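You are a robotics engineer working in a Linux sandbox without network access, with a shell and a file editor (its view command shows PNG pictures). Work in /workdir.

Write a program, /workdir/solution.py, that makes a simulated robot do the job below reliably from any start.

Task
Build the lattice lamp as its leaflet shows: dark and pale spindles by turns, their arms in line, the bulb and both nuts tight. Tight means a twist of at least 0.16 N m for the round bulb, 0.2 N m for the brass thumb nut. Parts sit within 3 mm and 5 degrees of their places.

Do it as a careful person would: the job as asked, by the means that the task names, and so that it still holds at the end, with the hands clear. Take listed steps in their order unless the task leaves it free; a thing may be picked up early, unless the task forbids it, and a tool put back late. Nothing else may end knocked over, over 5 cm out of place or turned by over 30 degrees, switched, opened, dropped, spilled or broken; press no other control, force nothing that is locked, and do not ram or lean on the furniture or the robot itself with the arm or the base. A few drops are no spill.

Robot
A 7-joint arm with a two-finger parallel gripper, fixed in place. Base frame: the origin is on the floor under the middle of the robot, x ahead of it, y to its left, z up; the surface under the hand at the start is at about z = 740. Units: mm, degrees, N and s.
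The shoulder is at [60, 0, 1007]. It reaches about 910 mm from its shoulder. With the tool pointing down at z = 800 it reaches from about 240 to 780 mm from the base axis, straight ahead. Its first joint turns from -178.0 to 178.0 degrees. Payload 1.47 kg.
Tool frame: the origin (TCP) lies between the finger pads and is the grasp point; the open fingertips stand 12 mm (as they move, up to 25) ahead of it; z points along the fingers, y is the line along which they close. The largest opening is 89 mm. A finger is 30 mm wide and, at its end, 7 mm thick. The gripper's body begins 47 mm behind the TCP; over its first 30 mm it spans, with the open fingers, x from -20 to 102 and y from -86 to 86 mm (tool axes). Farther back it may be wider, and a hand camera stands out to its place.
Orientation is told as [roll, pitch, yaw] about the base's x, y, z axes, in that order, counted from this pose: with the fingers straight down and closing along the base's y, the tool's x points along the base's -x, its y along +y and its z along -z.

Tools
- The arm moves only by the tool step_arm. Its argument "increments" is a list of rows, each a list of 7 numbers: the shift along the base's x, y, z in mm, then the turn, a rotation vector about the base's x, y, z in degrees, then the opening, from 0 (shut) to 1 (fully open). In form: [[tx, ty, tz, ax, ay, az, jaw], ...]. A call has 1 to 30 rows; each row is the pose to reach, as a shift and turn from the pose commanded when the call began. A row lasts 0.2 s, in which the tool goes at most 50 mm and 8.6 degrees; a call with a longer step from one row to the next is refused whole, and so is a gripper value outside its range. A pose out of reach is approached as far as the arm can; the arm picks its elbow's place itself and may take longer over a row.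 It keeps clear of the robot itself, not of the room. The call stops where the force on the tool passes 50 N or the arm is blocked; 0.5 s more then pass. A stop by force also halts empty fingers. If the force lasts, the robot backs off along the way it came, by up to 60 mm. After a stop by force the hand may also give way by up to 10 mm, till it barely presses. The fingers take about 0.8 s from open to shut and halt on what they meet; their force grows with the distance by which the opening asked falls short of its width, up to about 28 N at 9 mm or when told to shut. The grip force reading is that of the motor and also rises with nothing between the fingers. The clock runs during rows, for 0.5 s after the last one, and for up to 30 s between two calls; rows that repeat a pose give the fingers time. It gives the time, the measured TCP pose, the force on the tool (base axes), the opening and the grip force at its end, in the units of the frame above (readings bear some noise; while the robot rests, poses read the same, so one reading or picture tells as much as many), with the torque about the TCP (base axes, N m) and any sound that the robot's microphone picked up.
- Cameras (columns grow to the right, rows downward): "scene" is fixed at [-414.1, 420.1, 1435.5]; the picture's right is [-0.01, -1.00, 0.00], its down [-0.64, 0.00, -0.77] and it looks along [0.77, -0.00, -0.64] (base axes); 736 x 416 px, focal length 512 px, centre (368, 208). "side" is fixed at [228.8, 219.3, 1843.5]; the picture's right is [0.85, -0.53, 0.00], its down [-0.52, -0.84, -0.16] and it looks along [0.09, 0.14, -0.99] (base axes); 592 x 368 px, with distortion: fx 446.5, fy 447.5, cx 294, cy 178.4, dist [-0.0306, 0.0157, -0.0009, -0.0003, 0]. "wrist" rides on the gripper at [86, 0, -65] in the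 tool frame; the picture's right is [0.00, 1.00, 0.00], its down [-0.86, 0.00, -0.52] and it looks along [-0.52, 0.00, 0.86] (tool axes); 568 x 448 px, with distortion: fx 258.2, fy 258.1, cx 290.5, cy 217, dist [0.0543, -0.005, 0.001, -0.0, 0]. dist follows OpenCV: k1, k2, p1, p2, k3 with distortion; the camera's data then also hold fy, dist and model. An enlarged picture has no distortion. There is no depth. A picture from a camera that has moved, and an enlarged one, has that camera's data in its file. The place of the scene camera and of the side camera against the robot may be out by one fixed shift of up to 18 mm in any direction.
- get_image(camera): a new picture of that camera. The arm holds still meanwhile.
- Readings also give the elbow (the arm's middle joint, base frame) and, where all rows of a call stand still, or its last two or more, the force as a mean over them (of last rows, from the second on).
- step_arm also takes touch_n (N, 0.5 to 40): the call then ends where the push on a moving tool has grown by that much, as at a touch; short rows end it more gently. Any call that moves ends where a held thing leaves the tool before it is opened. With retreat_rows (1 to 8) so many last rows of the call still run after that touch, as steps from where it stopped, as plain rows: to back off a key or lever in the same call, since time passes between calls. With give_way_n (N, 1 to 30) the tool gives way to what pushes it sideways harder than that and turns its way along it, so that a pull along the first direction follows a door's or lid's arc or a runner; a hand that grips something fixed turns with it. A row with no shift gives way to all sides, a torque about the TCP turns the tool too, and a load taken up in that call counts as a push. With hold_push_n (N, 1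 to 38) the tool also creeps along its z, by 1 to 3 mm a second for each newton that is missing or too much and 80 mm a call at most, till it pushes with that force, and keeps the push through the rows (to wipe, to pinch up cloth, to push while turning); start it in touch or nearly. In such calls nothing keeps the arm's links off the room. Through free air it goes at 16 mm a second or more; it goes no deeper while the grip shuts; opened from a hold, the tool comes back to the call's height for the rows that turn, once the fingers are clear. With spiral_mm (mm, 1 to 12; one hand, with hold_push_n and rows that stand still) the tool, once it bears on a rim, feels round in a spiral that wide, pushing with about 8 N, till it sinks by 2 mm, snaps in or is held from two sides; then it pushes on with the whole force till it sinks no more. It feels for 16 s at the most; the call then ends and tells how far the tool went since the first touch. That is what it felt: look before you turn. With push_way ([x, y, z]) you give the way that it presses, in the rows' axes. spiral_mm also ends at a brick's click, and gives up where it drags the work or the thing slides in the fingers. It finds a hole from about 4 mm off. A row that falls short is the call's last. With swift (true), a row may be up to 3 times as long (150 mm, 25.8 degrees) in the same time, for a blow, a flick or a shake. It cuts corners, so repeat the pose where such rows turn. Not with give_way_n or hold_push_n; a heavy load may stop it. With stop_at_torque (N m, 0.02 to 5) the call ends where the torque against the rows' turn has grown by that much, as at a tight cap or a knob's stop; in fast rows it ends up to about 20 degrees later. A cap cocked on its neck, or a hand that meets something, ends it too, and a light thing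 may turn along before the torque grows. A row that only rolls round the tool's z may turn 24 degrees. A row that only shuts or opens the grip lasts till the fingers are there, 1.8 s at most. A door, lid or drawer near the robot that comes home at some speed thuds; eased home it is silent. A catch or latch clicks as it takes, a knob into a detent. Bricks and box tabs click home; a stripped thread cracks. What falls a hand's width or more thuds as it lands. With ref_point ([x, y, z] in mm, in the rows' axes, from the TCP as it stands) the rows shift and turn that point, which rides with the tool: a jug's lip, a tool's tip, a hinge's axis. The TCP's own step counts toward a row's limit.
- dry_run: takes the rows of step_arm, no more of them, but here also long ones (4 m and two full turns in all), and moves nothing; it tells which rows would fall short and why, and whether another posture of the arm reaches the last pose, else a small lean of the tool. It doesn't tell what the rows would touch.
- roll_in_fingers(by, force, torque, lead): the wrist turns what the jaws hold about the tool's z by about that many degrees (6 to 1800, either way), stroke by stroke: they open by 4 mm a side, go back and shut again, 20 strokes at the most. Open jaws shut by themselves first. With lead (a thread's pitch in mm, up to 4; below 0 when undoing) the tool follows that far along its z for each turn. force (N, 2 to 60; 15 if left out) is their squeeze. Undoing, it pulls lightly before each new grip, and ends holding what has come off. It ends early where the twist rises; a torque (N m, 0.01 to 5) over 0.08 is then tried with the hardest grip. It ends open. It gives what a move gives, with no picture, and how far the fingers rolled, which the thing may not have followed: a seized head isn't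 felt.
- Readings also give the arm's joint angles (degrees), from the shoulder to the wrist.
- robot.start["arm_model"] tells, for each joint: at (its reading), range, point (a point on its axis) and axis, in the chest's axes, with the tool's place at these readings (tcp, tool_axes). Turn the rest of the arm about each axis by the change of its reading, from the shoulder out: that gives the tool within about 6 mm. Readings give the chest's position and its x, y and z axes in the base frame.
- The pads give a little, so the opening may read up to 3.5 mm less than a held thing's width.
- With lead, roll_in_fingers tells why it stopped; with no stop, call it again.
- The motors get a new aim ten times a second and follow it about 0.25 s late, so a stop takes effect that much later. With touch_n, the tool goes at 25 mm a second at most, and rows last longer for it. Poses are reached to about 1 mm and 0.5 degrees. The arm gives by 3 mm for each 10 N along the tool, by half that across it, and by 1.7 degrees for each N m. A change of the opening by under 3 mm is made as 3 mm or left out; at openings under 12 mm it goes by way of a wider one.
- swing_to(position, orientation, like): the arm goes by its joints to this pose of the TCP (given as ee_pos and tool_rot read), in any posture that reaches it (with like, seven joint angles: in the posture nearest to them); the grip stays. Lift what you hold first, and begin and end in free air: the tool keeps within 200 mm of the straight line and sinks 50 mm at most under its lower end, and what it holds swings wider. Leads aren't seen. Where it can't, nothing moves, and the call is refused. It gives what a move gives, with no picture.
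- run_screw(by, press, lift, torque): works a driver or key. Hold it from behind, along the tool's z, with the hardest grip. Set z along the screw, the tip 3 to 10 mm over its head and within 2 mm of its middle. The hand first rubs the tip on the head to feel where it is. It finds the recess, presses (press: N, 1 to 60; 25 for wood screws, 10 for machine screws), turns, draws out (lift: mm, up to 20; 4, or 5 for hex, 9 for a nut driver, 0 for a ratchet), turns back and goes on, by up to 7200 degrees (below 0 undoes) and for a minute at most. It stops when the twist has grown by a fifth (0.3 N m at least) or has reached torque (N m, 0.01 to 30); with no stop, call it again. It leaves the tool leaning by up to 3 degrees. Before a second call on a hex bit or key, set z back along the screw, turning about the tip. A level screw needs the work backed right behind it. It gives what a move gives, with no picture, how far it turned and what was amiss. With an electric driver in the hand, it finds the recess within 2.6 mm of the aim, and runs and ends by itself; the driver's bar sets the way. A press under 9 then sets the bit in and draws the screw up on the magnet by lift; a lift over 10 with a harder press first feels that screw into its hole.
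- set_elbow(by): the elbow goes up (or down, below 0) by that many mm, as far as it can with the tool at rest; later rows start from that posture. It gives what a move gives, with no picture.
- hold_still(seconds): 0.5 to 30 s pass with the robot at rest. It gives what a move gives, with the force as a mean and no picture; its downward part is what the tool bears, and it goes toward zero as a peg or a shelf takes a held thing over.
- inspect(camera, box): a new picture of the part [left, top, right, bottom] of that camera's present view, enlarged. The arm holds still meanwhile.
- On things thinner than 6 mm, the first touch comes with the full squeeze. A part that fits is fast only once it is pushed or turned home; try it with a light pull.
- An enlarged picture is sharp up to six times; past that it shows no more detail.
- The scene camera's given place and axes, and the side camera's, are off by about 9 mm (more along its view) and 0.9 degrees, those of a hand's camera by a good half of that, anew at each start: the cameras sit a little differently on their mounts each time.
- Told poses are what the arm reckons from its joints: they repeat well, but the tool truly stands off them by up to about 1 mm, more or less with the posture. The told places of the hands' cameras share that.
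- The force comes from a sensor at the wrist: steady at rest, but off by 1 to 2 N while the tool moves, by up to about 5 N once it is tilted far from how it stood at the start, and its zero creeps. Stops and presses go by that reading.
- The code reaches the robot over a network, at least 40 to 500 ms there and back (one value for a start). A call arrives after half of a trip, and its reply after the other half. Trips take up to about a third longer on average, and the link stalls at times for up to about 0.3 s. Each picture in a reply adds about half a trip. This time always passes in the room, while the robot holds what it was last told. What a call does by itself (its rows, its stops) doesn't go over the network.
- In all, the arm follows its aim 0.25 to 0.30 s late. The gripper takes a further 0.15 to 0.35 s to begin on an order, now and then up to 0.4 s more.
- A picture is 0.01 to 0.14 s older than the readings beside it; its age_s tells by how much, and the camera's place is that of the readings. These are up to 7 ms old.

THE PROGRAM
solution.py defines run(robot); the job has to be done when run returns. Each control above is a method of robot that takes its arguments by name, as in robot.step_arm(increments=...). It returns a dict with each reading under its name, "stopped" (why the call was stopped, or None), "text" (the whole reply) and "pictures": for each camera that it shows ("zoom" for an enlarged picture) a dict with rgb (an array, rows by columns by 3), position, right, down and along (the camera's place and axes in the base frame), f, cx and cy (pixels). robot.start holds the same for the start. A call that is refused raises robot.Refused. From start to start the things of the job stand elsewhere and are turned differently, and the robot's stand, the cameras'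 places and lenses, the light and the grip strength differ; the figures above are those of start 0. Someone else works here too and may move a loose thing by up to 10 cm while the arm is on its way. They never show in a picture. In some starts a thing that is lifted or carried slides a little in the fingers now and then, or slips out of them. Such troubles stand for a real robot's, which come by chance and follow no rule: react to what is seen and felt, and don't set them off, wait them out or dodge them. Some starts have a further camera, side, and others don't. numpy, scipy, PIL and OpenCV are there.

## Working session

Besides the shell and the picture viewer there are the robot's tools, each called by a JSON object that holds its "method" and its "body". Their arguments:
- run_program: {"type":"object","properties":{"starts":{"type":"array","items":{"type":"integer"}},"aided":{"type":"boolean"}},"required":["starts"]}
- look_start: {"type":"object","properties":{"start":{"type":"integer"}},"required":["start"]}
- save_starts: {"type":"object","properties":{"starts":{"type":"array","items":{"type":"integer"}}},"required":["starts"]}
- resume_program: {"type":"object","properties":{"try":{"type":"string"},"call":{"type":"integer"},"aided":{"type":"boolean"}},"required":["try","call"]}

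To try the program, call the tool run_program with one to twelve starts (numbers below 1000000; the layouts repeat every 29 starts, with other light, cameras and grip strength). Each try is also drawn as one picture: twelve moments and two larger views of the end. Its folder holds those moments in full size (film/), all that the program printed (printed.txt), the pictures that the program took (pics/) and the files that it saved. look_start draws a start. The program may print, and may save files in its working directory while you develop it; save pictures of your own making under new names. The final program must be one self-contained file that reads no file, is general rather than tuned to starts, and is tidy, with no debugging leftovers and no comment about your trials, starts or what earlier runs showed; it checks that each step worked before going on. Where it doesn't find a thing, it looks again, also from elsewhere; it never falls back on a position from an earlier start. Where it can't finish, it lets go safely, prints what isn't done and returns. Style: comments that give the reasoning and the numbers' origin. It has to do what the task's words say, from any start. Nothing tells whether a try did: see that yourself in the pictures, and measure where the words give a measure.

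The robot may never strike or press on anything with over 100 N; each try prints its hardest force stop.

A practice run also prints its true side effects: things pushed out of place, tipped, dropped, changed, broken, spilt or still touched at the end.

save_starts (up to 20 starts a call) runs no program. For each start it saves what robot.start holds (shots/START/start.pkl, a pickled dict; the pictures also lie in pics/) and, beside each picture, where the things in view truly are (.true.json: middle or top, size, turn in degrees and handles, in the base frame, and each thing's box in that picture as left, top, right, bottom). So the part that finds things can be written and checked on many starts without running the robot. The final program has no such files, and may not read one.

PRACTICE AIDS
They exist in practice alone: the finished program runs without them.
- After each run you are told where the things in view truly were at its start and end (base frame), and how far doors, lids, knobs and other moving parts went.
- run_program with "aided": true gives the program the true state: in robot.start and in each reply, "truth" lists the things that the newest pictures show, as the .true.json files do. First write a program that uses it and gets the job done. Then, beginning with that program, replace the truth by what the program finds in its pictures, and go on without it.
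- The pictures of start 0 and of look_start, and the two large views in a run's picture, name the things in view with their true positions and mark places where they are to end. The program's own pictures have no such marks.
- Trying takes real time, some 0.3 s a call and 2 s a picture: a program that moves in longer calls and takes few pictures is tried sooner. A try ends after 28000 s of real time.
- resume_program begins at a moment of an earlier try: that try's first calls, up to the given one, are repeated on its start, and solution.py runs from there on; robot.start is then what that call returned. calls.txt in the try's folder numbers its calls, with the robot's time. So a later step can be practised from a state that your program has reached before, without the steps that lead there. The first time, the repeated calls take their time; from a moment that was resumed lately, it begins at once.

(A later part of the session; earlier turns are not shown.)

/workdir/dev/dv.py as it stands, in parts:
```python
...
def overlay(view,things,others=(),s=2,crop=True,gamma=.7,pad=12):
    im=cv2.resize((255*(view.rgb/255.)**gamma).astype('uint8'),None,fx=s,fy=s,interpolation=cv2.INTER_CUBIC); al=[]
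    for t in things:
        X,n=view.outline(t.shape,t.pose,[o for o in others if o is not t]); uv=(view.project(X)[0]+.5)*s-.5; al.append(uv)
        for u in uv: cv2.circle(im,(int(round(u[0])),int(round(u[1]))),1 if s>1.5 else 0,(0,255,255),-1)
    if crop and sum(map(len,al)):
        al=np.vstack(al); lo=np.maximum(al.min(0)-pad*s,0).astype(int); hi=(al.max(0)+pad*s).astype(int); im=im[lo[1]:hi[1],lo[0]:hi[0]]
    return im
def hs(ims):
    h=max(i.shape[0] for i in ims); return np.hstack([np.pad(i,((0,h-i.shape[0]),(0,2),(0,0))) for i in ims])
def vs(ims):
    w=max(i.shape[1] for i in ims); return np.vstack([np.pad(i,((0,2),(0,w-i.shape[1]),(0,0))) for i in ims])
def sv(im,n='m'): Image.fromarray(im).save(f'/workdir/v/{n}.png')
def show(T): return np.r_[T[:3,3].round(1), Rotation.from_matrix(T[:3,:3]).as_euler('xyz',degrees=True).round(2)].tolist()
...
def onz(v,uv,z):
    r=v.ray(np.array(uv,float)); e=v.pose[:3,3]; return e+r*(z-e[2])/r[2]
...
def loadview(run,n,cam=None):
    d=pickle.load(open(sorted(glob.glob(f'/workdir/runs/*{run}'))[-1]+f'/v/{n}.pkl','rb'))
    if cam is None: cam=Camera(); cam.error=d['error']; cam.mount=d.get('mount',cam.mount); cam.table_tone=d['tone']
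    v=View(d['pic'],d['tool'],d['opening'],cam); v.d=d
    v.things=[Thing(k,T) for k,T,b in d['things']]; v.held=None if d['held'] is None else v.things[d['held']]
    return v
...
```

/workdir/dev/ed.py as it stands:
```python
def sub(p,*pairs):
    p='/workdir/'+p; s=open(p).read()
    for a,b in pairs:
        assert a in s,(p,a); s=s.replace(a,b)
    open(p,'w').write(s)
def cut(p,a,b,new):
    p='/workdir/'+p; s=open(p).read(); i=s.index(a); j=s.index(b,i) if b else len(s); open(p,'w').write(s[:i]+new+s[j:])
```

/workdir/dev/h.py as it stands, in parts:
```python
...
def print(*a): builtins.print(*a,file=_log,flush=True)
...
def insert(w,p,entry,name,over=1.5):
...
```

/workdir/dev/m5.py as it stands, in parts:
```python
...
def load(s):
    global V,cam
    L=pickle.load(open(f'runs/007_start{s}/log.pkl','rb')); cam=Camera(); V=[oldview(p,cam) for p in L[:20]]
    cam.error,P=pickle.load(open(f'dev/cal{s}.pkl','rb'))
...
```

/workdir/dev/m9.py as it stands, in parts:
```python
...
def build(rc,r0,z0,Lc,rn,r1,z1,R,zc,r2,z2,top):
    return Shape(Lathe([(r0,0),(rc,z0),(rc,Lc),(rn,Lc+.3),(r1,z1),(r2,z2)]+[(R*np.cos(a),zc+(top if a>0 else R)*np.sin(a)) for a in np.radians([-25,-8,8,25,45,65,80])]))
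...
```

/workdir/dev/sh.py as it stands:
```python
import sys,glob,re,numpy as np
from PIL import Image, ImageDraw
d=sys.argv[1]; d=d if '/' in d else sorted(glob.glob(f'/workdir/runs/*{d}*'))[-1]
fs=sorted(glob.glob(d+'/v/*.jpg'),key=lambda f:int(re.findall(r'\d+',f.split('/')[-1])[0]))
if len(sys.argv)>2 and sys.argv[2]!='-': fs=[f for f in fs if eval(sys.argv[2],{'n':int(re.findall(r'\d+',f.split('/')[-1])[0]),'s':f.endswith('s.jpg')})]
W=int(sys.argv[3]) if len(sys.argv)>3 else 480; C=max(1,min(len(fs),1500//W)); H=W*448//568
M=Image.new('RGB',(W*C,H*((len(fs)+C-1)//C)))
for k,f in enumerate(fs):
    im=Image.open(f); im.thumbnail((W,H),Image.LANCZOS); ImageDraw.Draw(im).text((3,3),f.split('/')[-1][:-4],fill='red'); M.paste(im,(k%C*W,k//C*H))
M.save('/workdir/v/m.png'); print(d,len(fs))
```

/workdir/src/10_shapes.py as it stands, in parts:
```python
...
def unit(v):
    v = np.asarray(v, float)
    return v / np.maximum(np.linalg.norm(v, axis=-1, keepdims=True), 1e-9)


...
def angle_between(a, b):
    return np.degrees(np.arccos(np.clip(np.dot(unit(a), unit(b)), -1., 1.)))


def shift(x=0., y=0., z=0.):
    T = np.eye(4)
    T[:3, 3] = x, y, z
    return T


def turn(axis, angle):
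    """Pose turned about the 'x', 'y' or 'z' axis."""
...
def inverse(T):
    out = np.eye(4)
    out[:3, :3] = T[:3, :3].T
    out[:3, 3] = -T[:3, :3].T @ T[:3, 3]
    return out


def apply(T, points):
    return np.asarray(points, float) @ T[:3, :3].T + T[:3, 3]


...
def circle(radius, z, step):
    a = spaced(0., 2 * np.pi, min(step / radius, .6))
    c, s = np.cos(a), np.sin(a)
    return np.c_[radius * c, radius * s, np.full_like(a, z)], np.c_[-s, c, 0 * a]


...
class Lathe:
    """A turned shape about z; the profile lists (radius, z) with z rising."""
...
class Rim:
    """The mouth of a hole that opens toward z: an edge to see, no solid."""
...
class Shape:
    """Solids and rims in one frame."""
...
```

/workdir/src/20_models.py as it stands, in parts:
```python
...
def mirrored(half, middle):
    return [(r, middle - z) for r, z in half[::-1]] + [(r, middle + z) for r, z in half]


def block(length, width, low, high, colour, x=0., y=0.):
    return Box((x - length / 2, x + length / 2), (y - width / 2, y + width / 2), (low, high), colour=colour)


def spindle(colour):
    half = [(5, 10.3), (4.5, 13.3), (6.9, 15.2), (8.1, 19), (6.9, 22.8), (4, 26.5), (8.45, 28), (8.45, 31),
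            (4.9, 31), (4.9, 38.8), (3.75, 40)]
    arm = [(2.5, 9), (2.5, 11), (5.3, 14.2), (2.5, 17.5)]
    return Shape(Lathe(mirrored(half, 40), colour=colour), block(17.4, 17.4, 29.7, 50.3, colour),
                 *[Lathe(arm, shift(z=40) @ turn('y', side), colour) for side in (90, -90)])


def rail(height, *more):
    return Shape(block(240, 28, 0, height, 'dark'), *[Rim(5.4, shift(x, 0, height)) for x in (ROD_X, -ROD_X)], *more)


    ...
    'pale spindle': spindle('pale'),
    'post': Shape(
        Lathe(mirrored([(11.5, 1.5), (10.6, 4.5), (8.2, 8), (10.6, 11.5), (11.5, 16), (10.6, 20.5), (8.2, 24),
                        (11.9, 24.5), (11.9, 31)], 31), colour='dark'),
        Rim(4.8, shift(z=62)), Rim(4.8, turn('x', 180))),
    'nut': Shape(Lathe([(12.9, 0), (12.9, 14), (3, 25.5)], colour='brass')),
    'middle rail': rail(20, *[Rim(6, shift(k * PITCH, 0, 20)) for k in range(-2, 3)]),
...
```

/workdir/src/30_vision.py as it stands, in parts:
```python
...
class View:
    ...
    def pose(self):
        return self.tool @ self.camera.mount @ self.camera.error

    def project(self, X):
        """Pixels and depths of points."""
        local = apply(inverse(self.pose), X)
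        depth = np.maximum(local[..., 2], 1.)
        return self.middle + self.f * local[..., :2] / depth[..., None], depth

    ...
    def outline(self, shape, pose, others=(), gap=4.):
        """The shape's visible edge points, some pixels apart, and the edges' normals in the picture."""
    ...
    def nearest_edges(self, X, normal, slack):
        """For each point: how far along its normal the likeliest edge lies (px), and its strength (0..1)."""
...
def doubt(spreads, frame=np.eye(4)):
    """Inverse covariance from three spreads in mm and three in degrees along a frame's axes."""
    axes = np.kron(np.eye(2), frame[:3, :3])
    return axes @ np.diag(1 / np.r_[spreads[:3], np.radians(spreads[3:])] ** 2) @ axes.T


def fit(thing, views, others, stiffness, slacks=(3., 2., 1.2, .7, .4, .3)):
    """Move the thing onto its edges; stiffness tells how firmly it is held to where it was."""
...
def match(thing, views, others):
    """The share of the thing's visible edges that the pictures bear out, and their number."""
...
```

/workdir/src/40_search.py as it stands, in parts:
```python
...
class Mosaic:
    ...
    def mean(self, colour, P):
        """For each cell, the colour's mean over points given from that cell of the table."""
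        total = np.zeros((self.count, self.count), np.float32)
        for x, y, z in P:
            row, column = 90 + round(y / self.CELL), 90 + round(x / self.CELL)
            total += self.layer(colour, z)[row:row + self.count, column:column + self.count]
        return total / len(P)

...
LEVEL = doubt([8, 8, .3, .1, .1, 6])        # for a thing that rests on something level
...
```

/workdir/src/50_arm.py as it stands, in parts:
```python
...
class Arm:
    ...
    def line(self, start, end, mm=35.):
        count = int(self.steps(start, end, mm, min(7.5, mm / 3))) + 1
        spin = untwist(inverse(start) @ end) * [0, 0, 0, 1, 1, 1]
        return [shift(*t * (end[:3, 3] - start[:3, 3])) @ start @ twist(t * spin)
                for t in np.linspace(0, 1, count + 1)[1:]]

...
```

```bash
cd /workdir && grep -v '^  #' runs/014_start0/log.txt | sed -n '/CHECKPOINT 126/,$p' | cut -c1-200; ls runs/014_start0/v | tr '\n' ' '; python3 dev/sh.py 014_start0 "n in (74,87,90,103,115,125,124)" 500
```

```text
CHECKPOINT 126 post
plan 2.241260331755192 30 True [264.6, 675.0, 803.8, 180.0, 30.0, -45.2] [369.6, 411.7, 825.5, 180.0, 30.0, -49.5]
look 0.84565732846725 [259.2, 681.0, 749.5, -0.0, -0.1, 134.8]
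plan 2.242528775143289 30 True [264.6, 675.6, 802.4, -180.0, 30.1, -45.2] [369.6, 411.7, 825.5, 180.0, 30.0, -49.5]
grip 18.0 28.3 [0.3 0.3 0.9]
in hand (np.float64(0.33917254676609176), 79) [ 0.04 -0.    0.55] [-0.   -0.62  0.  ]
plinth (np.float64(0.7276850357798754), 147) [-0.5, -0.0, -0.2, 0.0, -0.0, -0.0]
ENTRY sp -1.207120395878178 [ 0.  -0.3  1.3]
CHECKPOINT 147 stuck
    TEXT mean force: [0.04, -0.42, 6.49] | joints allow a turn about the tool's z of: [110.0, -300.0] | the tool went since the first touch: [0.3, 0.7, -0.1]
AFTER [ 0.86  0.92 -1.41]
SEAT sp [-0.8   0.8   7.69] [ 0.4 -0.1  1.1]
CHECK (np.float64(0.5897170500752845), 261) [0.7, 0.7, 0.2, 0.5, -0.3, 0.2]
CHECKPOINT 156 sp
plan 2.4850538032878586 20 True [330.7, 608.6, 805.0, -180.0, 20.0, -45.0] [454.6, 312.3, 826.4, -180.0, 20.0, 130.5]
look 0.864723741733184 [327.0, 613.1, 749.9, 0.0, -0.1, 135.0]
plan 2.6611199875401175 20 True [330.7, 609.4, 803.9, 180.0, 20.1, -45.0] [454.6, 312.3, 826.4, -180.0, 20.0, 130.5]
grip 18.0 27.6 [0.  0.  0.6]
in hand (np.float64(0.4664766914802367), 157) [0.08 0.   0.26] [ 0.   -0.24 -0.  ]
plinth (np.float64(0.773211260590281), 148) [0.9, -0.1, -0.1, 0.0, -0.0, -0.0]
ENTRY sp -0.6045967568475135 [0.  0.1 0.6]
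CHECKPOINT 179 stuck
    TEXT mean force: [0.06, -0.36, 5.94] | joints allow a turn about the tool's z of: [240.0, -120.0] | the tool went since the first touch: [0.1, 0.1, -0.1]
AFTER [ 1.22  0.97 -0.7 ]
SEAT sp [-0.8 -0.5  8.3] [0.3 0.1 0.7]
CHECK (np.float64(0.596590382051127), 566) [4.7, -0.1, 1.5, -0.3, -2.1, -0.0]
CHECKPOINT 188 sp
plan 1.461114004243674 -30 True [705.1, 85.2, 803.9, 180.0, -30.0, -43.1] [393.2, 384.0, 825.2, 180.0, -30.0, 130.5]
look 0.8289794921644599 [711.3, 80.2, 750.7, -0.0, -0.2, 134.7]
plan 1.3711674340847897 -30 True [706.2, 85.4, 803.7, -180.0, -29.8, -45.3] [393.2, 384.0, 825.2, 180.0, -30.0, 130.5]
grip 18.0 28.0 [ 0.7 -0.1  0.3]
in hand (np.float64(0.3209194023419098), 356) [ 0.83 -0.   -0.43] [-0.   0.4 -0. ]
plinth (np.float64(0.7659136284942526), 131) [-0.0, 0.0, -0.0, 0.0, -0.0, -0.0]
ENTRY sp 0.5024620087630183 [ 0.3 -0.1  1. ]
CHECKPOINT 213 stuck
    TEXT mean force: [-0.07, -0.17, 6.65] | joints allow a turn about the tool's z of: [300.0, -60.0] | the tool went since the first touch: [0.5, -0.3, 0.0]
AFTER [1.31 0.02 0.5 ]
SEAT sp [-0.3  0.4  9.4] [ 0.4 -0.1  1.3]
CHECK (np.float64(0.37276127896659006), 437) [-0.9, 0.4, -0.2, 0.1, 1.1, -0.6]
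CHECKPOINT 222 sp
plan 1.542144847566237 -30 True [597.8, 95.5, 792.9, 180.0, -30.0, 139.0] [430.2, 340.8, 825.2, -180.0, -30.0, -49.5]
look 0.8160551733644666 [592.1, 100.6, 739.8, -0.1, 0.2, 140.8]
plan 1.5848163094749168 -30 True [597.7, 95.8, 792.8, 179.9, -29.8, 140.9] [430.2, 340.8, 825.2, -180.0, -30.0, -49.5]
grip 18.0 27.5 [-0.1  0.2  1.1]
in hand (np.float64(0.7186512875509616), 384) [-0.7  -0.02  0.16] [-0.02  1.24 -0.01]
plinth (np.float64(0.7812745558731227), 82) [-0.3, -0.0, 0.1, 0.0, 0.0, 0.0]
ENTRY sp -5.743472316527004 [0.6 0.1 0.1]
SEAT sp [0.49 0.14 0.86] [-0.7 -1.4  4.9]
CHECK (np.float64(0.806090053771041), 430) [0.1, 0.1, 0.4, -0.1, 0.4, 0.2]
CHECKPOINT 250 sp
plan 1.9837281170442749 -10 True [395.0, 637.1, 794.7, -180.0, -10.0, 16.8] [413.2, 360.6, 827.0, 180.0, -10.0, 130.5]
look 0.8598875694019388 [398.5, 638.4, 739.6, 0.1, 0.2, 14.0]
plan 2.097800178676059 -10 True [396.2, 637.7, 794.4, -179.9, -9.8, 14.0] [413.2, 360.6, 827.0, 180.0, -10.0, 130.5]
grip 18.0 27.8 [0.4 0.  0.8]
in hand (np.float64(0.7654219041993017), 487) [-0.51 -0.04 -0.03] [-0.04 -0.52 -0.01]
plinth (np.float64(0.7613615773741133), 106) [0.3, 0.1, -0.1, 0.0, 0.0, -0.0]
ENTRY sp -6.027286839743283 [0.2 0.1 0.6]
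SEAT sp [ 0.19 -0.07 -0.13] [-0.6 -0.6  3.5]
CHECK (np.float64(0.8215176668750909), 444) [-0.4, 0.0, -0.2, 0.0, 0.5, 0.4]
CHECKPOINT 278 sp
10.pkl 103.jpg 103.pkl 115.jpg 115.pkl 124s.jpg 124s.pkl 126.jpg 126.pkl 13.pkl 132.jpg 132.pkl 144.jpg 144.pkl 147s.jpg 147s.pkl 154s.jpg 154s.pkl 156.jpg 156.pkl 16.pkl 162.jpg 162.pkl 176.jpg 176.pkl 179s.jpg 179s.pkl 186s.jpg 186s.pkl 188.jpg 188.pkl 19.pkl 196.jpg 196.pkl 210.jpg 210.pkl 213s.jpg 213s.pkl 22.pkl 220s.jpg 220s.pkl 222.jpg 222.pkl 228.jpg 228.pkl 241.jpg 241.pkl 248s.jpg 248s.pkl 25.pkl 250.jpg 250.pkl 256.jpg 256.pkl 269.jpg 269.pkl 276s.jpg 276s.pkl 278.jpg 278.pkl 28.pkl 32.pkl 35.pkl 38.pkl 4.pkl 41.jpg 41.pkl 44.jpg 44.pkl 47.pkl 50.pkl 53.pkl 56.pkl 59.pkl 62.pkl 65.pkl 68.pkl 7.pkl 74.jpg 74.pkl 87.jpg 87.pkl 90s.jpg 90s.pkl 96s.jpg 96s.pkl 98.jpg 98.pkl /workdir/runs/014_start0 6
```

View /workdir/v/m.png

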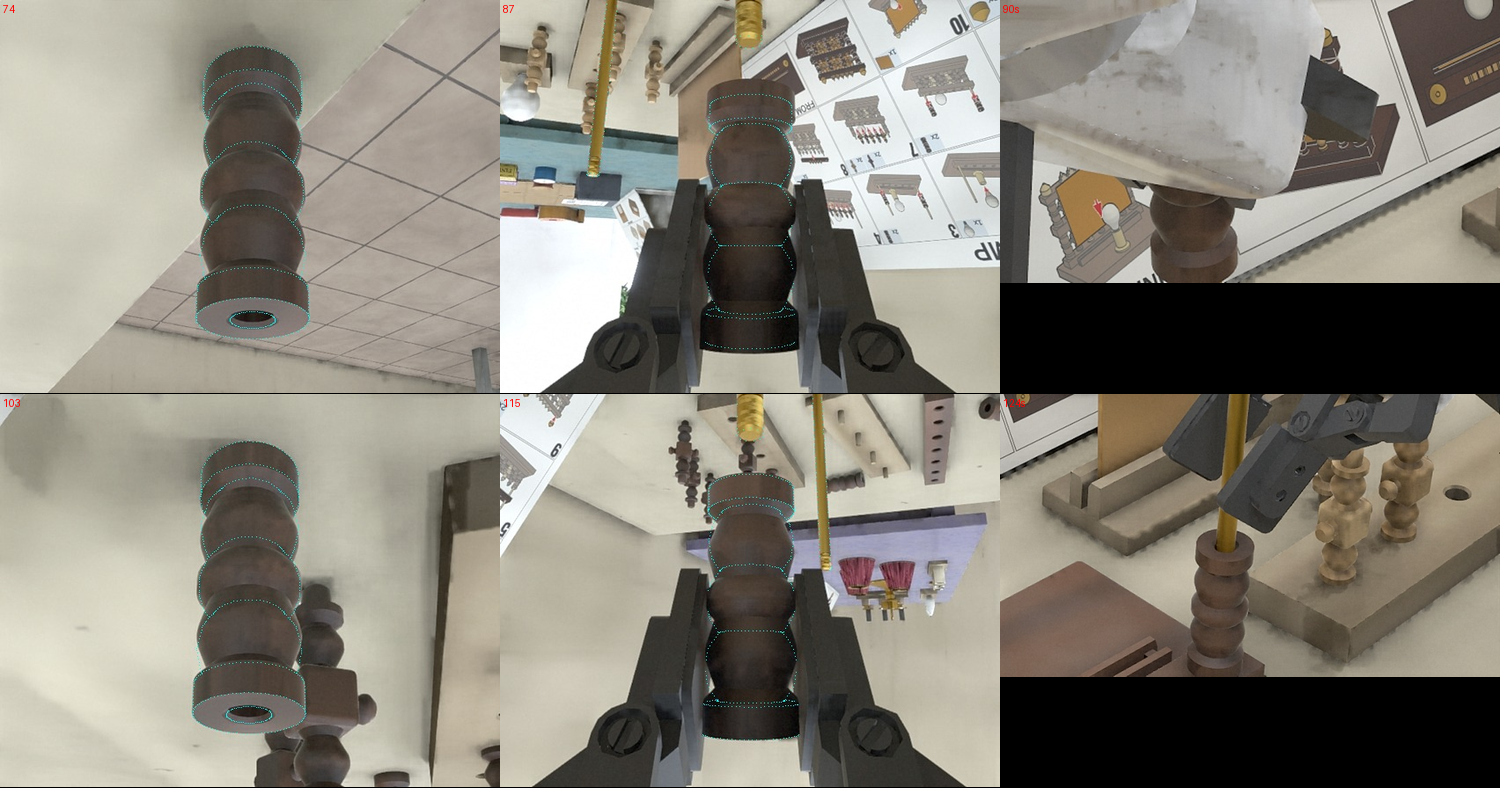

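```bash
cd /workdir && python3 dev/sh.py 014_start0 "n in (132,144,147,154,156,176,179,188,210,213,241,269)" 375
```

```text
/workdir/runs/014_start0 12
```

View /workdir/v/m.png

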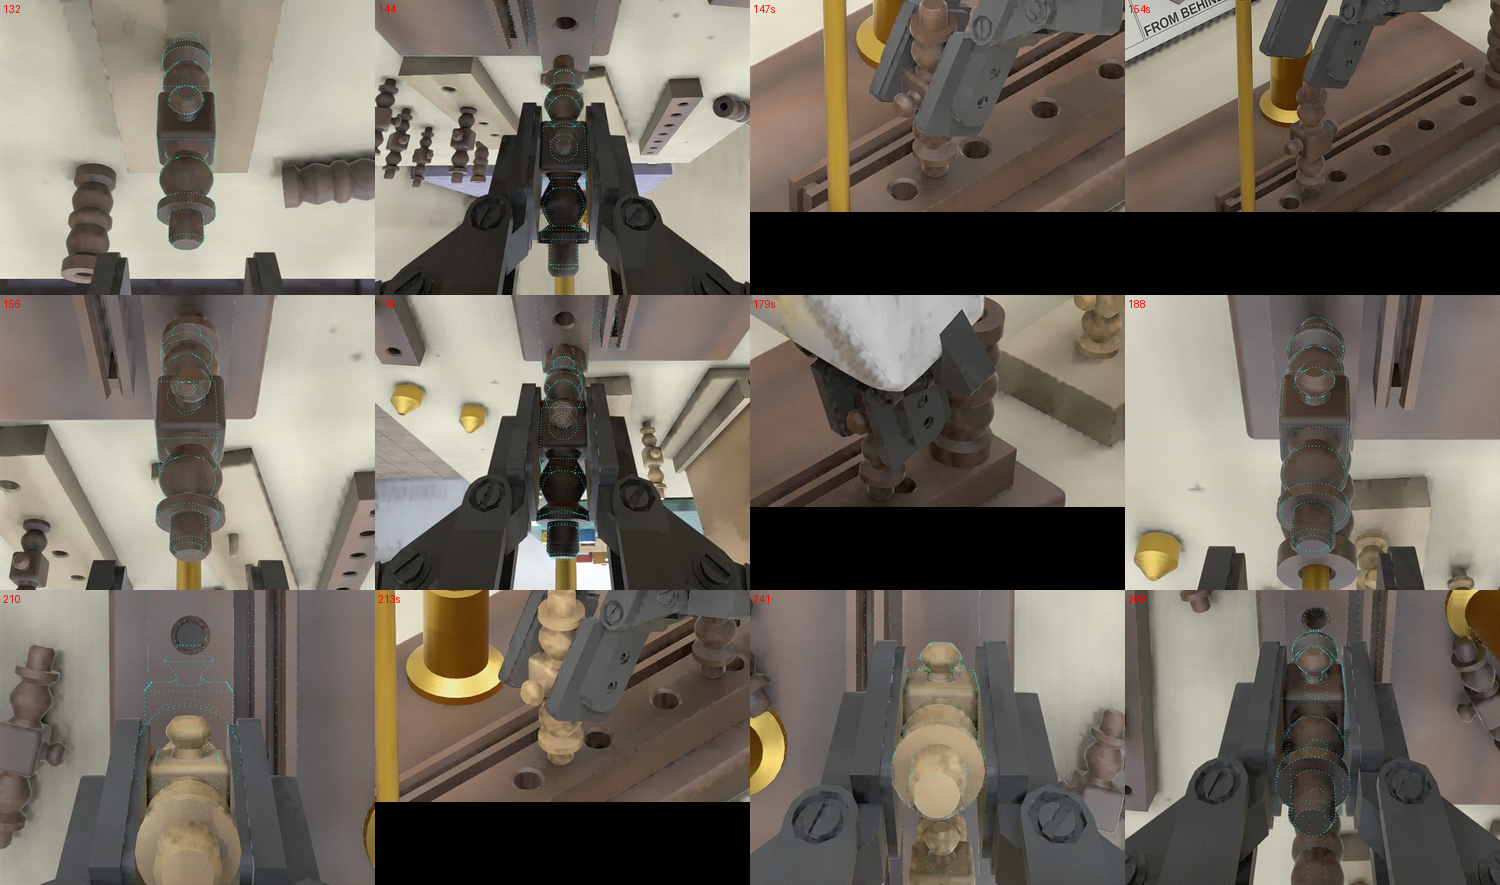

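```bash
cd /workdir
cat > dev/m11.py <<'E'
from dv import *
ims=[]
for run,n,kind in (('014_start0',132,'dark spindle'),('014_start0',228,'pale spindle'),('014_start0',74,'post')):
    v=loadview(run,n); e=v.tool[:3,3]
    t=min((t for t in v.things if t.kind==kind),key=lambda t:np.linalg.norm(t.centre-e))
    o=[x for x in v.things if x is not t]
    fit(t,[v],o,LEVEL); print(show(t.pose),match(t,[v],o),v.f)
    ims.append(overlay(v,[t],o,s=3))
sv(hs(ims))
d=pickle.load(open('/workdir/runs/014_start0/ck/69.pkl','rb')); print(d['start']['arm_model'])
E
cd dev && python3 m11.py
```

```text
[259.4, 680.8, 749.6, -0.0, -0.09, 134.84] (np.float64(0.8417279508907634), 541) 690.9
[592.0, 100.6, 739.8, -0.07, 0.12, 140.68] (np.float64(0.8104651509012109), 426) 1290.2
[144.2, 358.7, 739.5, -0.0, 0.11, 0.02] (np.float64(0.6873812751673045), 596) 667.4
{'at': [54.31, -26.92, 0.32, 126.32, 0.17, 80.64, -125.4], 'range': [[-175.0, 175.0], [-116.0, 118.0], [-175.0, 175.0], [-3.0, 181.0], [-175.0, 175.0], [-95.0, 178.0], [-175.0, 175.0]], 'point': [[60.0, 0.0, 0.0], [60.0, 0.0, 0.0], [-17.4, -107.7, 261.3], [9.7, -69.5, 285.0], [212.7, 216.2, 305.5], [212.7, 216.2, 305.5], [256.7, 278.1, 208.4]], 'axis': [[0.0, 0.0, 1.0], [-0.8122, 0.5834, 0.0], [-0.2641, -0.3677, 0.8917], [-0.8151, 0.5793, -0.0025], [0.5718, 0.8039, -0.1635], [-0.8149, 0.5797, 0.0004], [-0.0008, -0.0004, -1.0]], 'slides': [False, False, False, False, False, False, False], 'tcp': [256.6, 278.1, 58.6], 'tool_axes': [[-1.0, 0.0005, 0.0008], [0.0005, 1.0, -0.0004], [-0.0008, -0.0004, -1.0]]}
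```

View /workdir/v/m.png

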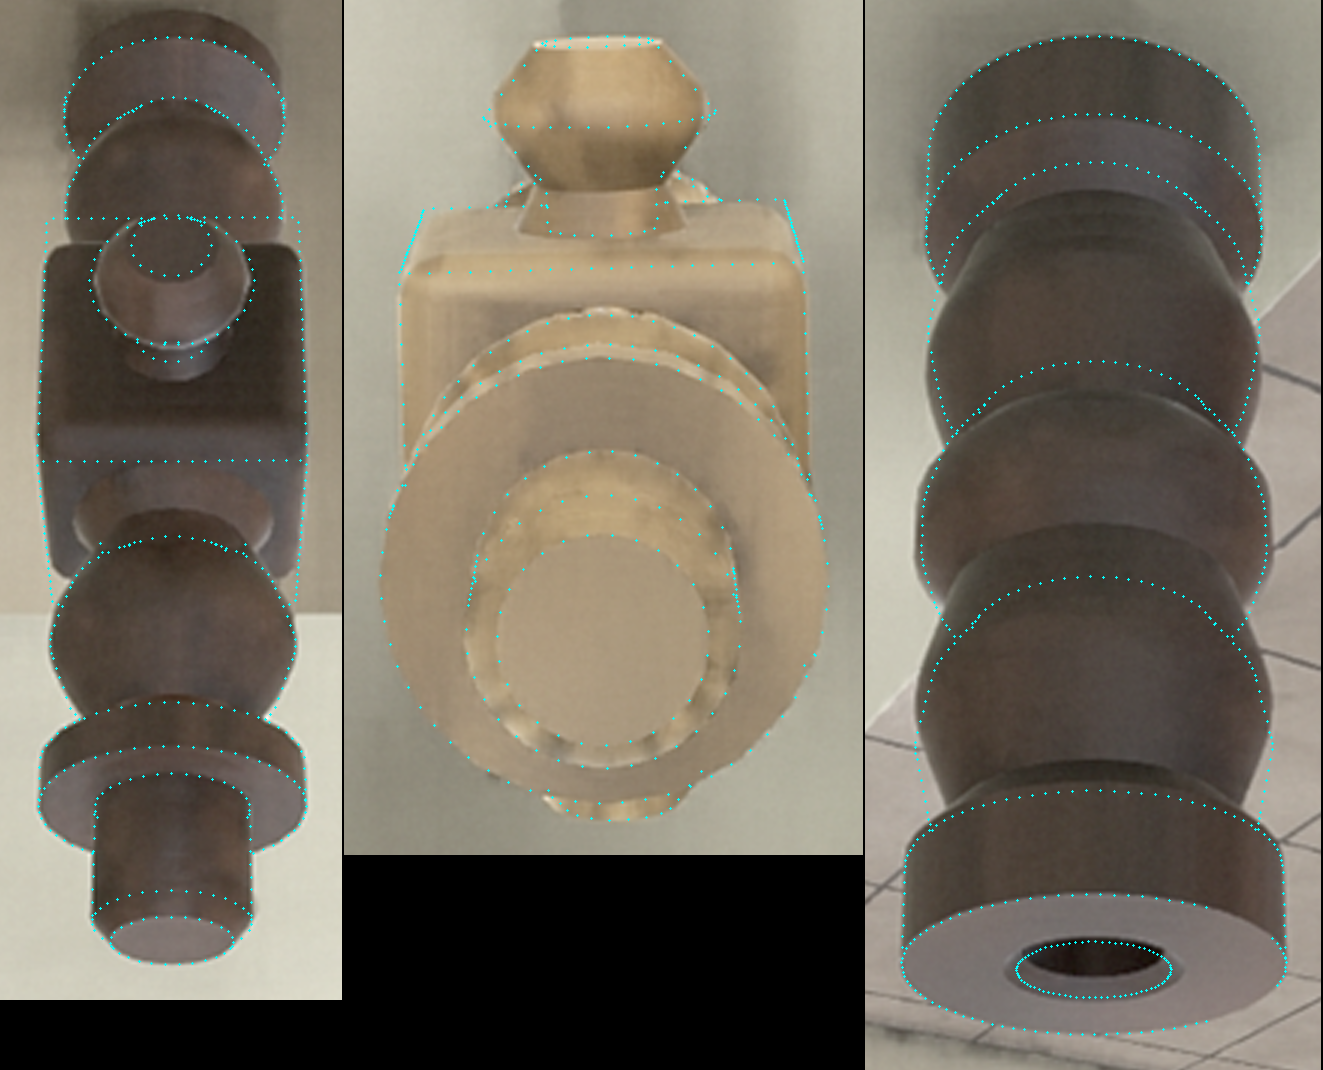

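```bash
cd /workdir/dev && cat > m12.py <<'E'
from dv import *
def near(v,kind):
    return min((t for t in v.things if t.kind==kind),key=lambda t:np.linalg.norm(t.centre-v.tool[:3,3]))
def rect(v,t,L,s=14):
    a=t.pose[:3,2]; side=unit(np.cross(a,v.pose[:3,3]-t.centre))
    zs=np.arange(L+4,-4,-1/s); xs=np.arange(-16,16,1/s)
    X=t.pose[:3,3]+zs[:,None,None]*a+xs[None,:,None]*side
    im=cv2.remap((255*(v.rgb/255.)**.6).astype('uint8'),v.project(X)[0].astype(np.float32),None,cv2.INTER_CUBIC)
    for z in range(0,L+1,2):
        y=int((L+4-z)*s); cv2.line(im,(0,y),(14 if z%10 else 40,y),(255,0,0),1)
        if z%10==0: cv2.putText(im,str(z),(40,y+4),0,.4,(255,0,0))
        for x in range(-12,13,2): cv2.circle(im,(int((16+x)*s),y),1 if x%4==0 else 0,(0,255,255),-1)
    print(angle_between(a,v.pose[:3,3]-t.centre))
    return im
ims=[]
for run,n,kind in (('014_start0',74,'post'),('014_start0',132,'dark spindle'),('014_start0',162,'dark spindle')):
    v=loadview(run,n); t=near(v,kind); o=[x for x in v.things if x is not t]
    fit(t,[v],o,doubt([5,5,.01,.01,.01,3]));  print(show(t.pose))
    ims.append(rect(v,t,62 if kind=='post' else 80,12))
sv(hs(ims))
E
python3 m12.py
```

```text
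[144.8, 358.6, 740.0, -0.0, -0.0, -0.0]
56.946144331785526
[260.3, 680.0, 750.8, 0.0, -0.0, 134.9]
53.00648572326825
[327.8, 612.3, 750.9, -0.0, -0.01, 134.89]
45.670037475628995
```

View /workdir/v/m.png

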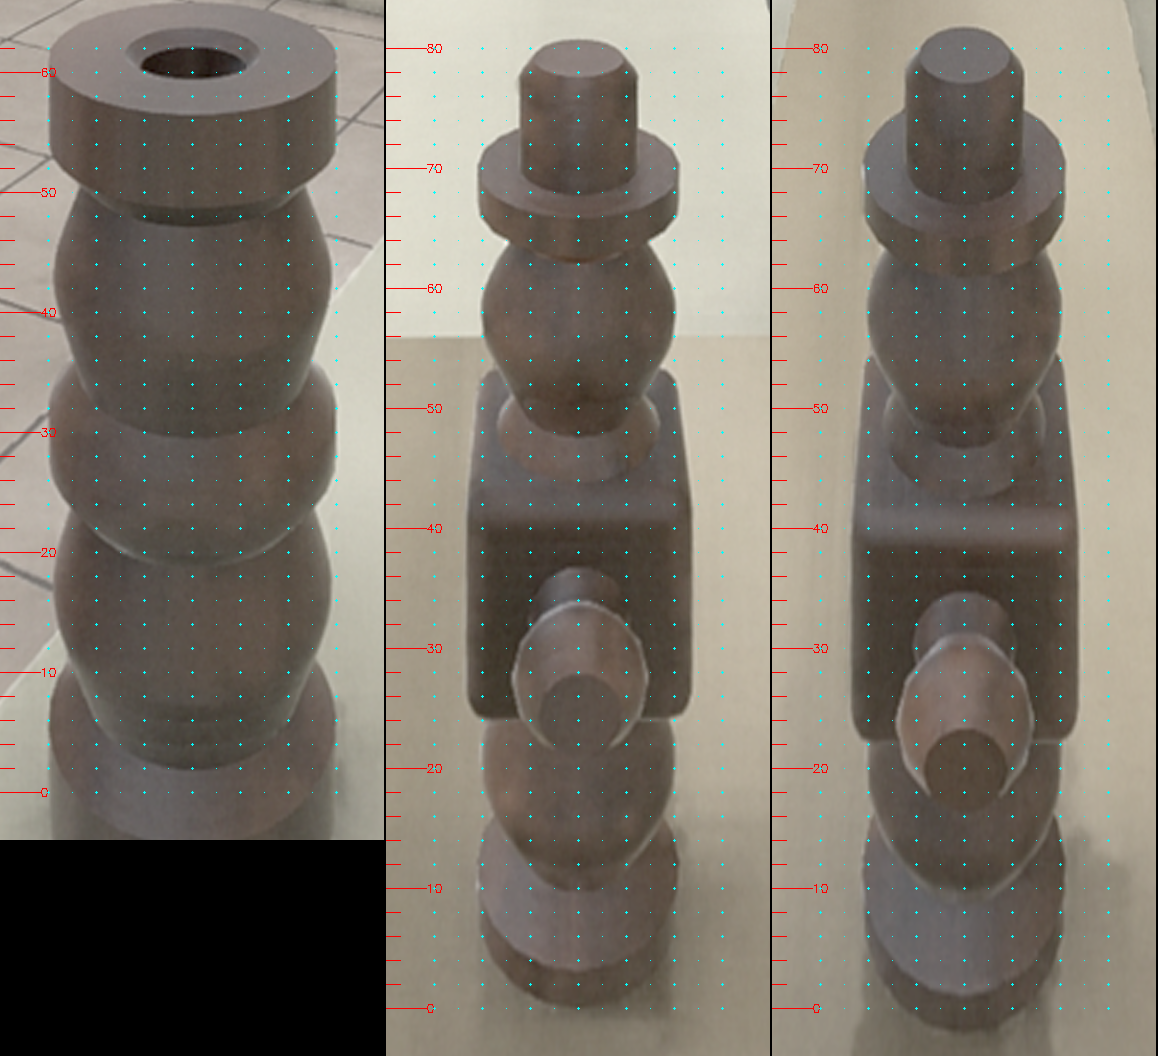

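```bash
cd /workdir/dev && cat > m13.py <<'E'
from dv import *
def near(v,kind):
    return min((t for t in v.things if kind in t.kind),key=lambda t:np.linalg.norm(t.centre-v.tool[:3,3]))
def joint(build,dims,S,steps=(.8,.4,.2,.1)):
    def score(slack):
        sh=build(**dims); tot=0
        for t,v,o,st in S:
            t.shape=sh; X,nn=v.outline(sh,t.pose,o,gap=4.)
            if len(X)<3: continue
            of,s,sg=v.nearest_edges(X,nn,slack); tot+=(s*(np.exp(-.5*(of/sg)**2))).mean()
        return tot/len(S)
    for stp in steps:
        slack=max(stp*.8,.2)
        for rep in range(2):
            for k in dims:
                x=dims[k]; c=[]
                for d in (-1,-.5,0,.5,1):
                    dims[k]=x+d*stp; c.append((score(slack),-abs(d),dims[k]))
                dims[k]=round(max(c)[2],2)
            sc=score(slack)
            for t,v,o,st in S: fit(t,[v],o,st,(slack*2,slack,slack))
        print(stp,round(sc,3),dims,flush=True)
    return dims
def post_(r0,r1,z1,r2,z2,r3,z3,r4,z4,r5,z5,r6,z6,R,z7,h):
    return Shape(Lathe(mirrored([(r0,1),(r1,z1),(r2,z2),(r3,z3),(r4,z4),(r5,z5),(r6,z6),(R,z7),(R,31)],31),colour='dark'),Rim(h,shift(z=62)),Rim(h,turn('x',180)))
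def sp_(bw,bh,r0,r1,z1,r2,z2,r3,z3,r4,z4,r5,z5,R,z6,rt,zt,re,a0,a1,x1,a2,x2,a3,x3,x4):
    half=[(r0,bh),(r1,z1),(r2,z2),(r3,z3),(r4,z4),(r5,z5),(R,z6),(R,31),(rt,31),(rt,zt),(re,40)]
    arm=[(a0,bw),(a1,x1),(a2,x2),(a2,x2+x4),(a3,x3)]
    return Shape(Lathe(mirrored(half,40),colour='dark'),block(2*bw,2*bw,40-bh,40+bh,'dark'),*[Lathe(arm,shift(z=40)@turn('y',s),'dark') for s in (90,-90)])
which=sys.argv[1]; S=[]
FLAT=doubt([3,3,.02,.05,.05,3])
for run in ('014_start0','014_start1'):
    L=open(f'/workdir/runs/{run}/log.txt').read().split('\n'); last=0
    for l in L:
        if l.startswith('  #'): last=int(l.split()[0][1:])
        if l.startswith('look'):
            v=loadview(run,last+2); t=min(v.things,key=lambda t:np.linalg.norm(t.centre-v.tool[:3,3]+[0,0,60]))
            if which in t.kind and t.lean<5:
                t.pose[2,3]=751 if t.pose[2,3]>745 and which=='spindle' else (740 if t.pose[2,3]<745 else 752)
                S.append((t,v,[x for x in v.things if x is not t],FLAT))
print(len(S))
if which=='post':
    d=joint(post_,dict(r0=11.8,r1=10.8,z1=3.5,r2=8.2,z2=6,r3=10.6,z3=10,r4=11.5,z4=14,r5=10.6,z5=18,r6=8.2,z6=22,R=11.9,z7=24.5,h=5.5),S)
else:
    d=joint(sp_,dict(bw=8.7,bh=8.7,r0=6.6,r1=4.2,z1=12,r2=6.9,z2=15.6,r3=8.1,z3=19.3,r4=6.9,z4=22.8,r5=4,z5=26,R=8.45,z6=28,rt=4.9,zt=38.8,re=3.75,a0=3.6,a1=2.7,x1=11,a2=4.8,x2=13.7,a3=2.7,x3=17.5,x4=.6),S)
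ims=[overlay(v,[t],o,s=2) for t,v,o,st in S[:5]]; sv(hs(ims),which)
print([round(match(t,[v],o)[0],2) for t,v,o,st in S])
E
(python3 m13.py post > /tmp/a.txt 2>&1 &) ; timeout 550 python3 m13.py spindle; cat /tmp/a.txt
```

```text
10
0.8 0.888 {'bw': 8.7, 'bh': 7.9, 'r0': 6.6, 'r1': 5.0, 'z1': 11.2, 'r2': 7.3, 'z2': 16.0, 'r3': 8.1, 'z3': 18.9, 'r4': 6.5, 'z4': 22.4, 'r5': 4.4, 'z5': 26.0, 'R': 8.45, 'z6': 27.6, 'rt': 4.9, 'zt': 38.4, 're': 3.75, 'a0': 3.6, 'a1': 3.5, 'x1': 11.0, 'a2': 4.8, 'x2': 13.7, 'a3': 3.1, 'x3': 17.5, 'x4': 1.4}
0.4 0.824 {'bw': 8.7, 'bh': 7.5, 'r0': 6.6, 'r1': 4.8, 'z1': 11.2, 'r2': 7.5, 'z2': 16.2, 'r3': 8.1, 'z3': 19.1, 'r4': 6.3, 'z4': 22.6, 'r5': 4.2, 'z5': 26.2, 'R': 8.45, 'z6': 27.8, 'rt': 4.9, 'zt': 38.2, 're': 3.75, 'a0': 3.8, 'a1': 3.3, 'x1': 11.0, 'a2': 4.8, 'x2': 13.7, 'a3': 2.9, 'x3': 17.5, 'x4': 1.4}
0.2 0.743 {'bw': 8.8, 'bh': 7.4, 'r0': 6.6, 'r1': 4.8, 'z1': 11.2, 'r2': 7.6, 'z2': 16.3, 'r3': 8.1, 'z3': 19.1, 'r4': 6.2, 'z4': 22.6, 'r5': 4.1, 'z5': 26.3, 'R': 8.45, 'z6': 27.8, 'rt': 5.0, 'zt': 38.1, 're': 3.75, 'a0': 3.7, 'a1': 3.3, 'x1': 11.1, 'a2': 4.9, 'x2': 13.7, 'a3': 2.9, 'x3': 17.4, 'x4': 1.4}
0.1 0.753 {'bw': 8.75, 'bh': 7.55, 'r0': 6.65, 'r1': 4.8, 'z1': 11.2, 'r2': 7.6, 'z2': 16.35, 'r3': 8.1, 'z3': 19.25, 'r4': 6.25, 'z4': 22.6, 'r5': 4.1, 'z5': 26.3, 'R': 8.4, 'z6': 27.8, 'rt': 4.95, 'zt': 38.2, 're': 3.75, 'a0': 3.75, 'a1': 3.3, 'x1': 11.1, 'a2': 4.9, 'x2': 13.7, 'a3': 2.9, 'x3': 17.4, 'x4': 1.35}
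[np.float64(0.85), np.float64(0.92), np.float64(0.85), np.float64(0.87), np.float64(0.92), np.float64(0.91), np.float64(0.9), np.float64(0.9), np.float64(0.84), np.float64(0.87)]
4
0.8 0.922 {'r0': 11.8, 'r1': 10.8, 'z1': 3.5, 'r2': 9.4, 'z2': 4.8, 'r3': 10.6, 'z3': 8.4, 'r4': 11.5, 'z4': 13.2, 'r5': 10.2, 'z5': 18.0, 'r6': 8.6, 'z6': 20.8, 'R': 11.9, 'z7': 24.1, 'h': 5.5}
0.4 0.863 {'r0': 12.0, 'r1': 11.0, 'z1': 3.3, 'r2': 9.4, 'z2': 5.0, 'r3': 10.6, 'z3': 8.6, 'r4': 11.5, 'z4': 13.0, 'r5': 10.2, 'z5': 17.6, 'r6': 9.0, 'z6': 20.8, 'R': 11.9, 'z7': 23.9, 'h': 5.5}
0.2 0.795 {'r0': 11.9, 'r1': 11.2, 'z1': 3.1, 'r2': 9.5, 'z2': 5.0, 'r3': 10.6, 'z3': 8.5, 'r4': 11.6, 'z4': 13.0, 'r5': 10.3, 'z5': 17.4, 'r6': 9.0, 'z6': 20.9, 'R': 11.9, 'z7': 24.0, 'h': 5.5}
0.1 0.813 {'r0': 11.95, 'r1': 11.25, 'z1': 3.1, 'r2': 9.5, 'z2': 5.05, 'r3': 10.55, 'z3': 8.5, 'r4': 11.6, 'z4': 13.0, 'r5': 10.3, 'z5': 17.45, 'r6': 9.0, 'z6': 20.95, 'R': 11.9, 'z7': 24.0, 'h': 5.5}
[np.float64(0.94), np.float64(0.94), np.float64(0.91), np.float64(0.94)]
```

```bash
cd /workdir/dev && cat > /tmp/e.py <<'E'
import sys; sys.path.insert(0,'/workdir/dev')
from ed import *
cut('src/20_models.py','def spindle(colour):','def rail(','''def spindle(colour):
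    half = [(6.65, 7.6), (4.8, 11.2), (7.6, 16.35), (8.1, 19.25), (6.25, 22.6), (4.1, 26.3), (8.4, 27.8), (8.4, 31),
            (4.95, 31), (4.95, 38.2), (3.75, 40)]
    arm = [(3.75, 8.75), (3.3, 11.1), (4.9, 13.7), (4.9, 15), (2.9, 17.4)]
    return Shape(Lathe(mirrored(half, 40), colour=colour), block(17.5, 17.5, 32.4, 47.6, colour),
                 *[Lathe(arm, shift(z=40) @ turn('y', side), colour) for side in (90, -90)])


''')
cut('src/20_models.py',"    'post': Shape(","    'nut':","""    'post': Shape(
        Lathe(mirrored([(11.95, 1), (11.25, 3.1), (9.5, 5.05), (10.55, 8.5), (11.6, 13), (10.3, 17.45), (9, 20.95),
                        (11.9, 24), (11.9, 31)], 31), colour='dark'),
        Rim(5.5, shift(z=62)), Rim(5.5, turn('x', 180))),
""")
E
python3 /tmp/e.py; cat t7.py run7.sh; cat > m14.py <<'E'
from dv import *
ims=[]
for run,n,box in (('014_start0',87,(190,0,380,120)),('014_start0',115,(190,0,380,120)),('014_start0',156,(60,0,250,200)),('014_start0',188,(320,0,510,200))):
    v=loadview(run,n); im=overlay(v,[v.things[0]],v.things,s=3,crop=False,gamma=.5); ims.append(im[box[1]*3:box[3]*3,box[0]*3:box[2]*3])
sv(vs([hs(ims[:2]),hs(ims[2:])]))
E
python3 m14.py
```

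```text
exec(open('/workdir/dev/dv.py').read())
def check(tb,s):
    out=[]
    for q in truth(s)[1:]:
        k=q['name'].replace('bored ',''); c=[t for t in tb.all(k)]
        if not c: out.append(f'MISSING {k}'); continue
        t=min(c,key=lambda t:np.linalg.norm(t.centre-q['centre'])); e=np.linalg.norm(t.centre-q['centre'])
        dy=abs((bearing(t.pose[:3,0])-q['yaw']+90)%180-90) if k!='post' else 0
        lean=min(t.lean,180-t.lean); ql=min(q['tilt'],180-q['tilt'])
        out.append(f"{e:.1f}"+(f"/y{dy:.0f}" if dy>4 else '')+(f"/l{lean:.0f}v{ql}" if abs(lean-ql)>3 else '')+(f" {k} {q['centre']}" if e>5 else ''))
    return ' '.join(out)
if __name__=='__main__':
  for s in eval(sys.argv[1]):
    L=pickle.load(open(f'runs/007_start{s}/log.pkl','rb')); cam=Camera(); V=[oldview(p,cam) for p in L[:20]]
    t0=time.time(); tb=Table(cam); sc=tb.find_plinth(V,np.array([400,200])); tb.things=[tb.plinth]; tb.calibrate(V,[oldview(p,cam) for p in L[22:24]]); t1=time.time()
    w=dict(KIT); tb.recognise(V,w)
    print(s,'plinth %.2f'%sc,'t %.0f %.0f'%(t1-t0,time.time()-t1),{k:v for k,v in w.items() if v},check(tb,s))
    print('    acc',' '.join(f"{t.kind[:3]}{t.dbg}".replace(' ','').replace('0.','.').replace("'",'') for t in tb.things[1:] if t.dbg[0]<.5 and t.kind!='stand' or t.kind in ('panel','bulb','holder','top rail')))
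    print('    rej',' '.join(f"{t.kind[:3]}{t.dbg}".replace(' ','').replace('0.','.').replace("'",'') for t in sorted(tb.rejected,key=lambda t:-t.dbg[0]**2*t.dbg[1])[:5]))
    pickle.dump(([(t.kind,t.pose) for t in tb.things],tb.outline,cam.error,cam.table_tone),open(f'dev/world{s}.pkl','wb'))
(OMP_NUM_THREADS=1 python3 dev/t7.py "$1" > /tmp/a.txt 2>&1 & OMP_NUM_THREADS=1 python3 dev/t7.py "$2" > /tmp/b.txt 2>&1; wait); cat /tmp/a.txt /tmp/b.txt
```

View /workdir/v/m.png

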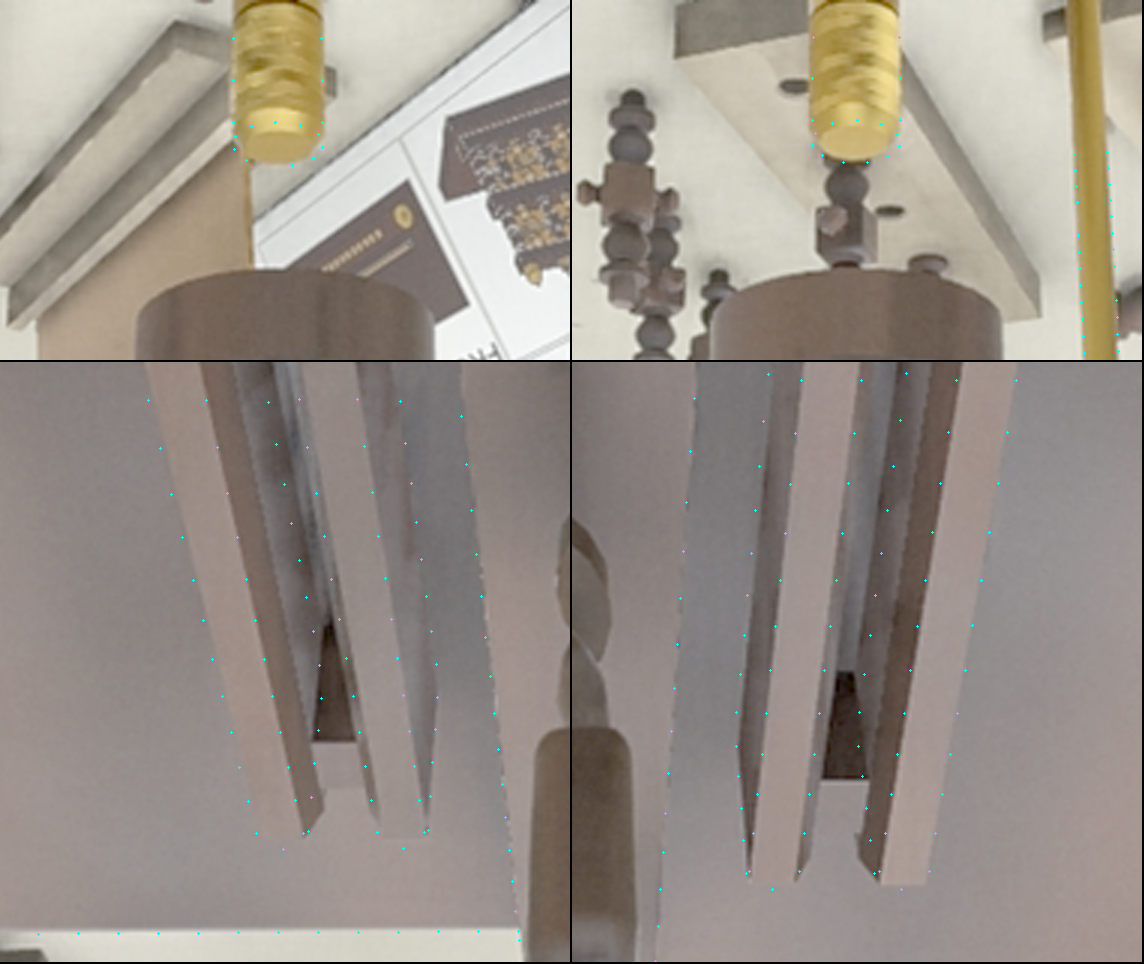

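```bash
cd /workdir/dev && cat > m15.py <<'E'
from dv import *
for n,x0,off,pts in ((156,60,0,dict(topL=(311,742),topR=(358,742),bot=(329,622),far=(340,787),chL=(323,790),endL=(306,834),endR=(381,836))),(188,320,572,dict(topL=(821,780),topR=(870,780),bot=(846,672),far=(843,835),endL=(796,881),endR=(881,884)))):
    v=loadview('014_start0',n); P=v.things[0]; fit(P,[v],v.things[1:],doubt([1,1,.1,.01,.01,.1])); B=inverse(P.pose)
    for k,(u,w) in pts.items():
        uv=(x0+(u-off)/3-.33,(w-362)/3-.33)
        print(n,k,[apply(B,onz(v,uv,P.pose[2,3]+z)).round(1).tolist() for z in ((22,20) if k=='bot' else (34,37,40.6))])
E
python3 m15.py
```

```text
156 topL [[-93.9, -12.0, 34.0], [-90.6, -12.7, 37.0], [-86.6, -13.6, 40.6]]
156 topR [[-94.0, -15.9, 34.0], [-90.6, -16.5, 37.0], [-86.6, -17.3, 40.6]]
156 bot [[-92.4, -12.8, 22.0], [-94.5, -12.4, 20.0]]
156 far [[-99.5, -13.7, 34.0], [-96.1, -14.3, 37.0], [-91.9, -15.1, 40.6]]
156 chL [[-99.9, -12.2, 34.0], [-96.4, -12.9, 37.0], [-92.3, -13.7, 40.6]]
156 endL [[-105.6, -9.9, 34.0], [-102.1, -10.7, 37.0], [-97.7, -11.6, 40.6]]
156 endR [[-106.0, -16.4, 34.0], [-102.4, -17.0, 37.0], [-98.1, -17.8, 40.6]]
188 topL [[93.5, -15.9, 34.0], [90.7, -16.4, 37.0], [87.4, -16.9, 40.6]]
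188 topR [[93.5, -12.0, 34.0], [90.7, -12.6, 37.0], [87.4, -13.3, 40.6]]
188 bot [[92.7, -13.0, 22.0], [94.4, -12.7, 20.0]]
188 far [[99.4, -13.5, 34.0], [96.6, -14.1, 37.0], [93.1, -14.7, 40.6]]
188 endL [[104.6, -16.9, 34.0], [101.6, -17.3, 37.0], [98.1, -17.9, 40.6]]
188 endR [[105.0, -9.9, 34.0], [102.0, -10.5, 37.0], [98.4, -11.2, 40.6]]
```

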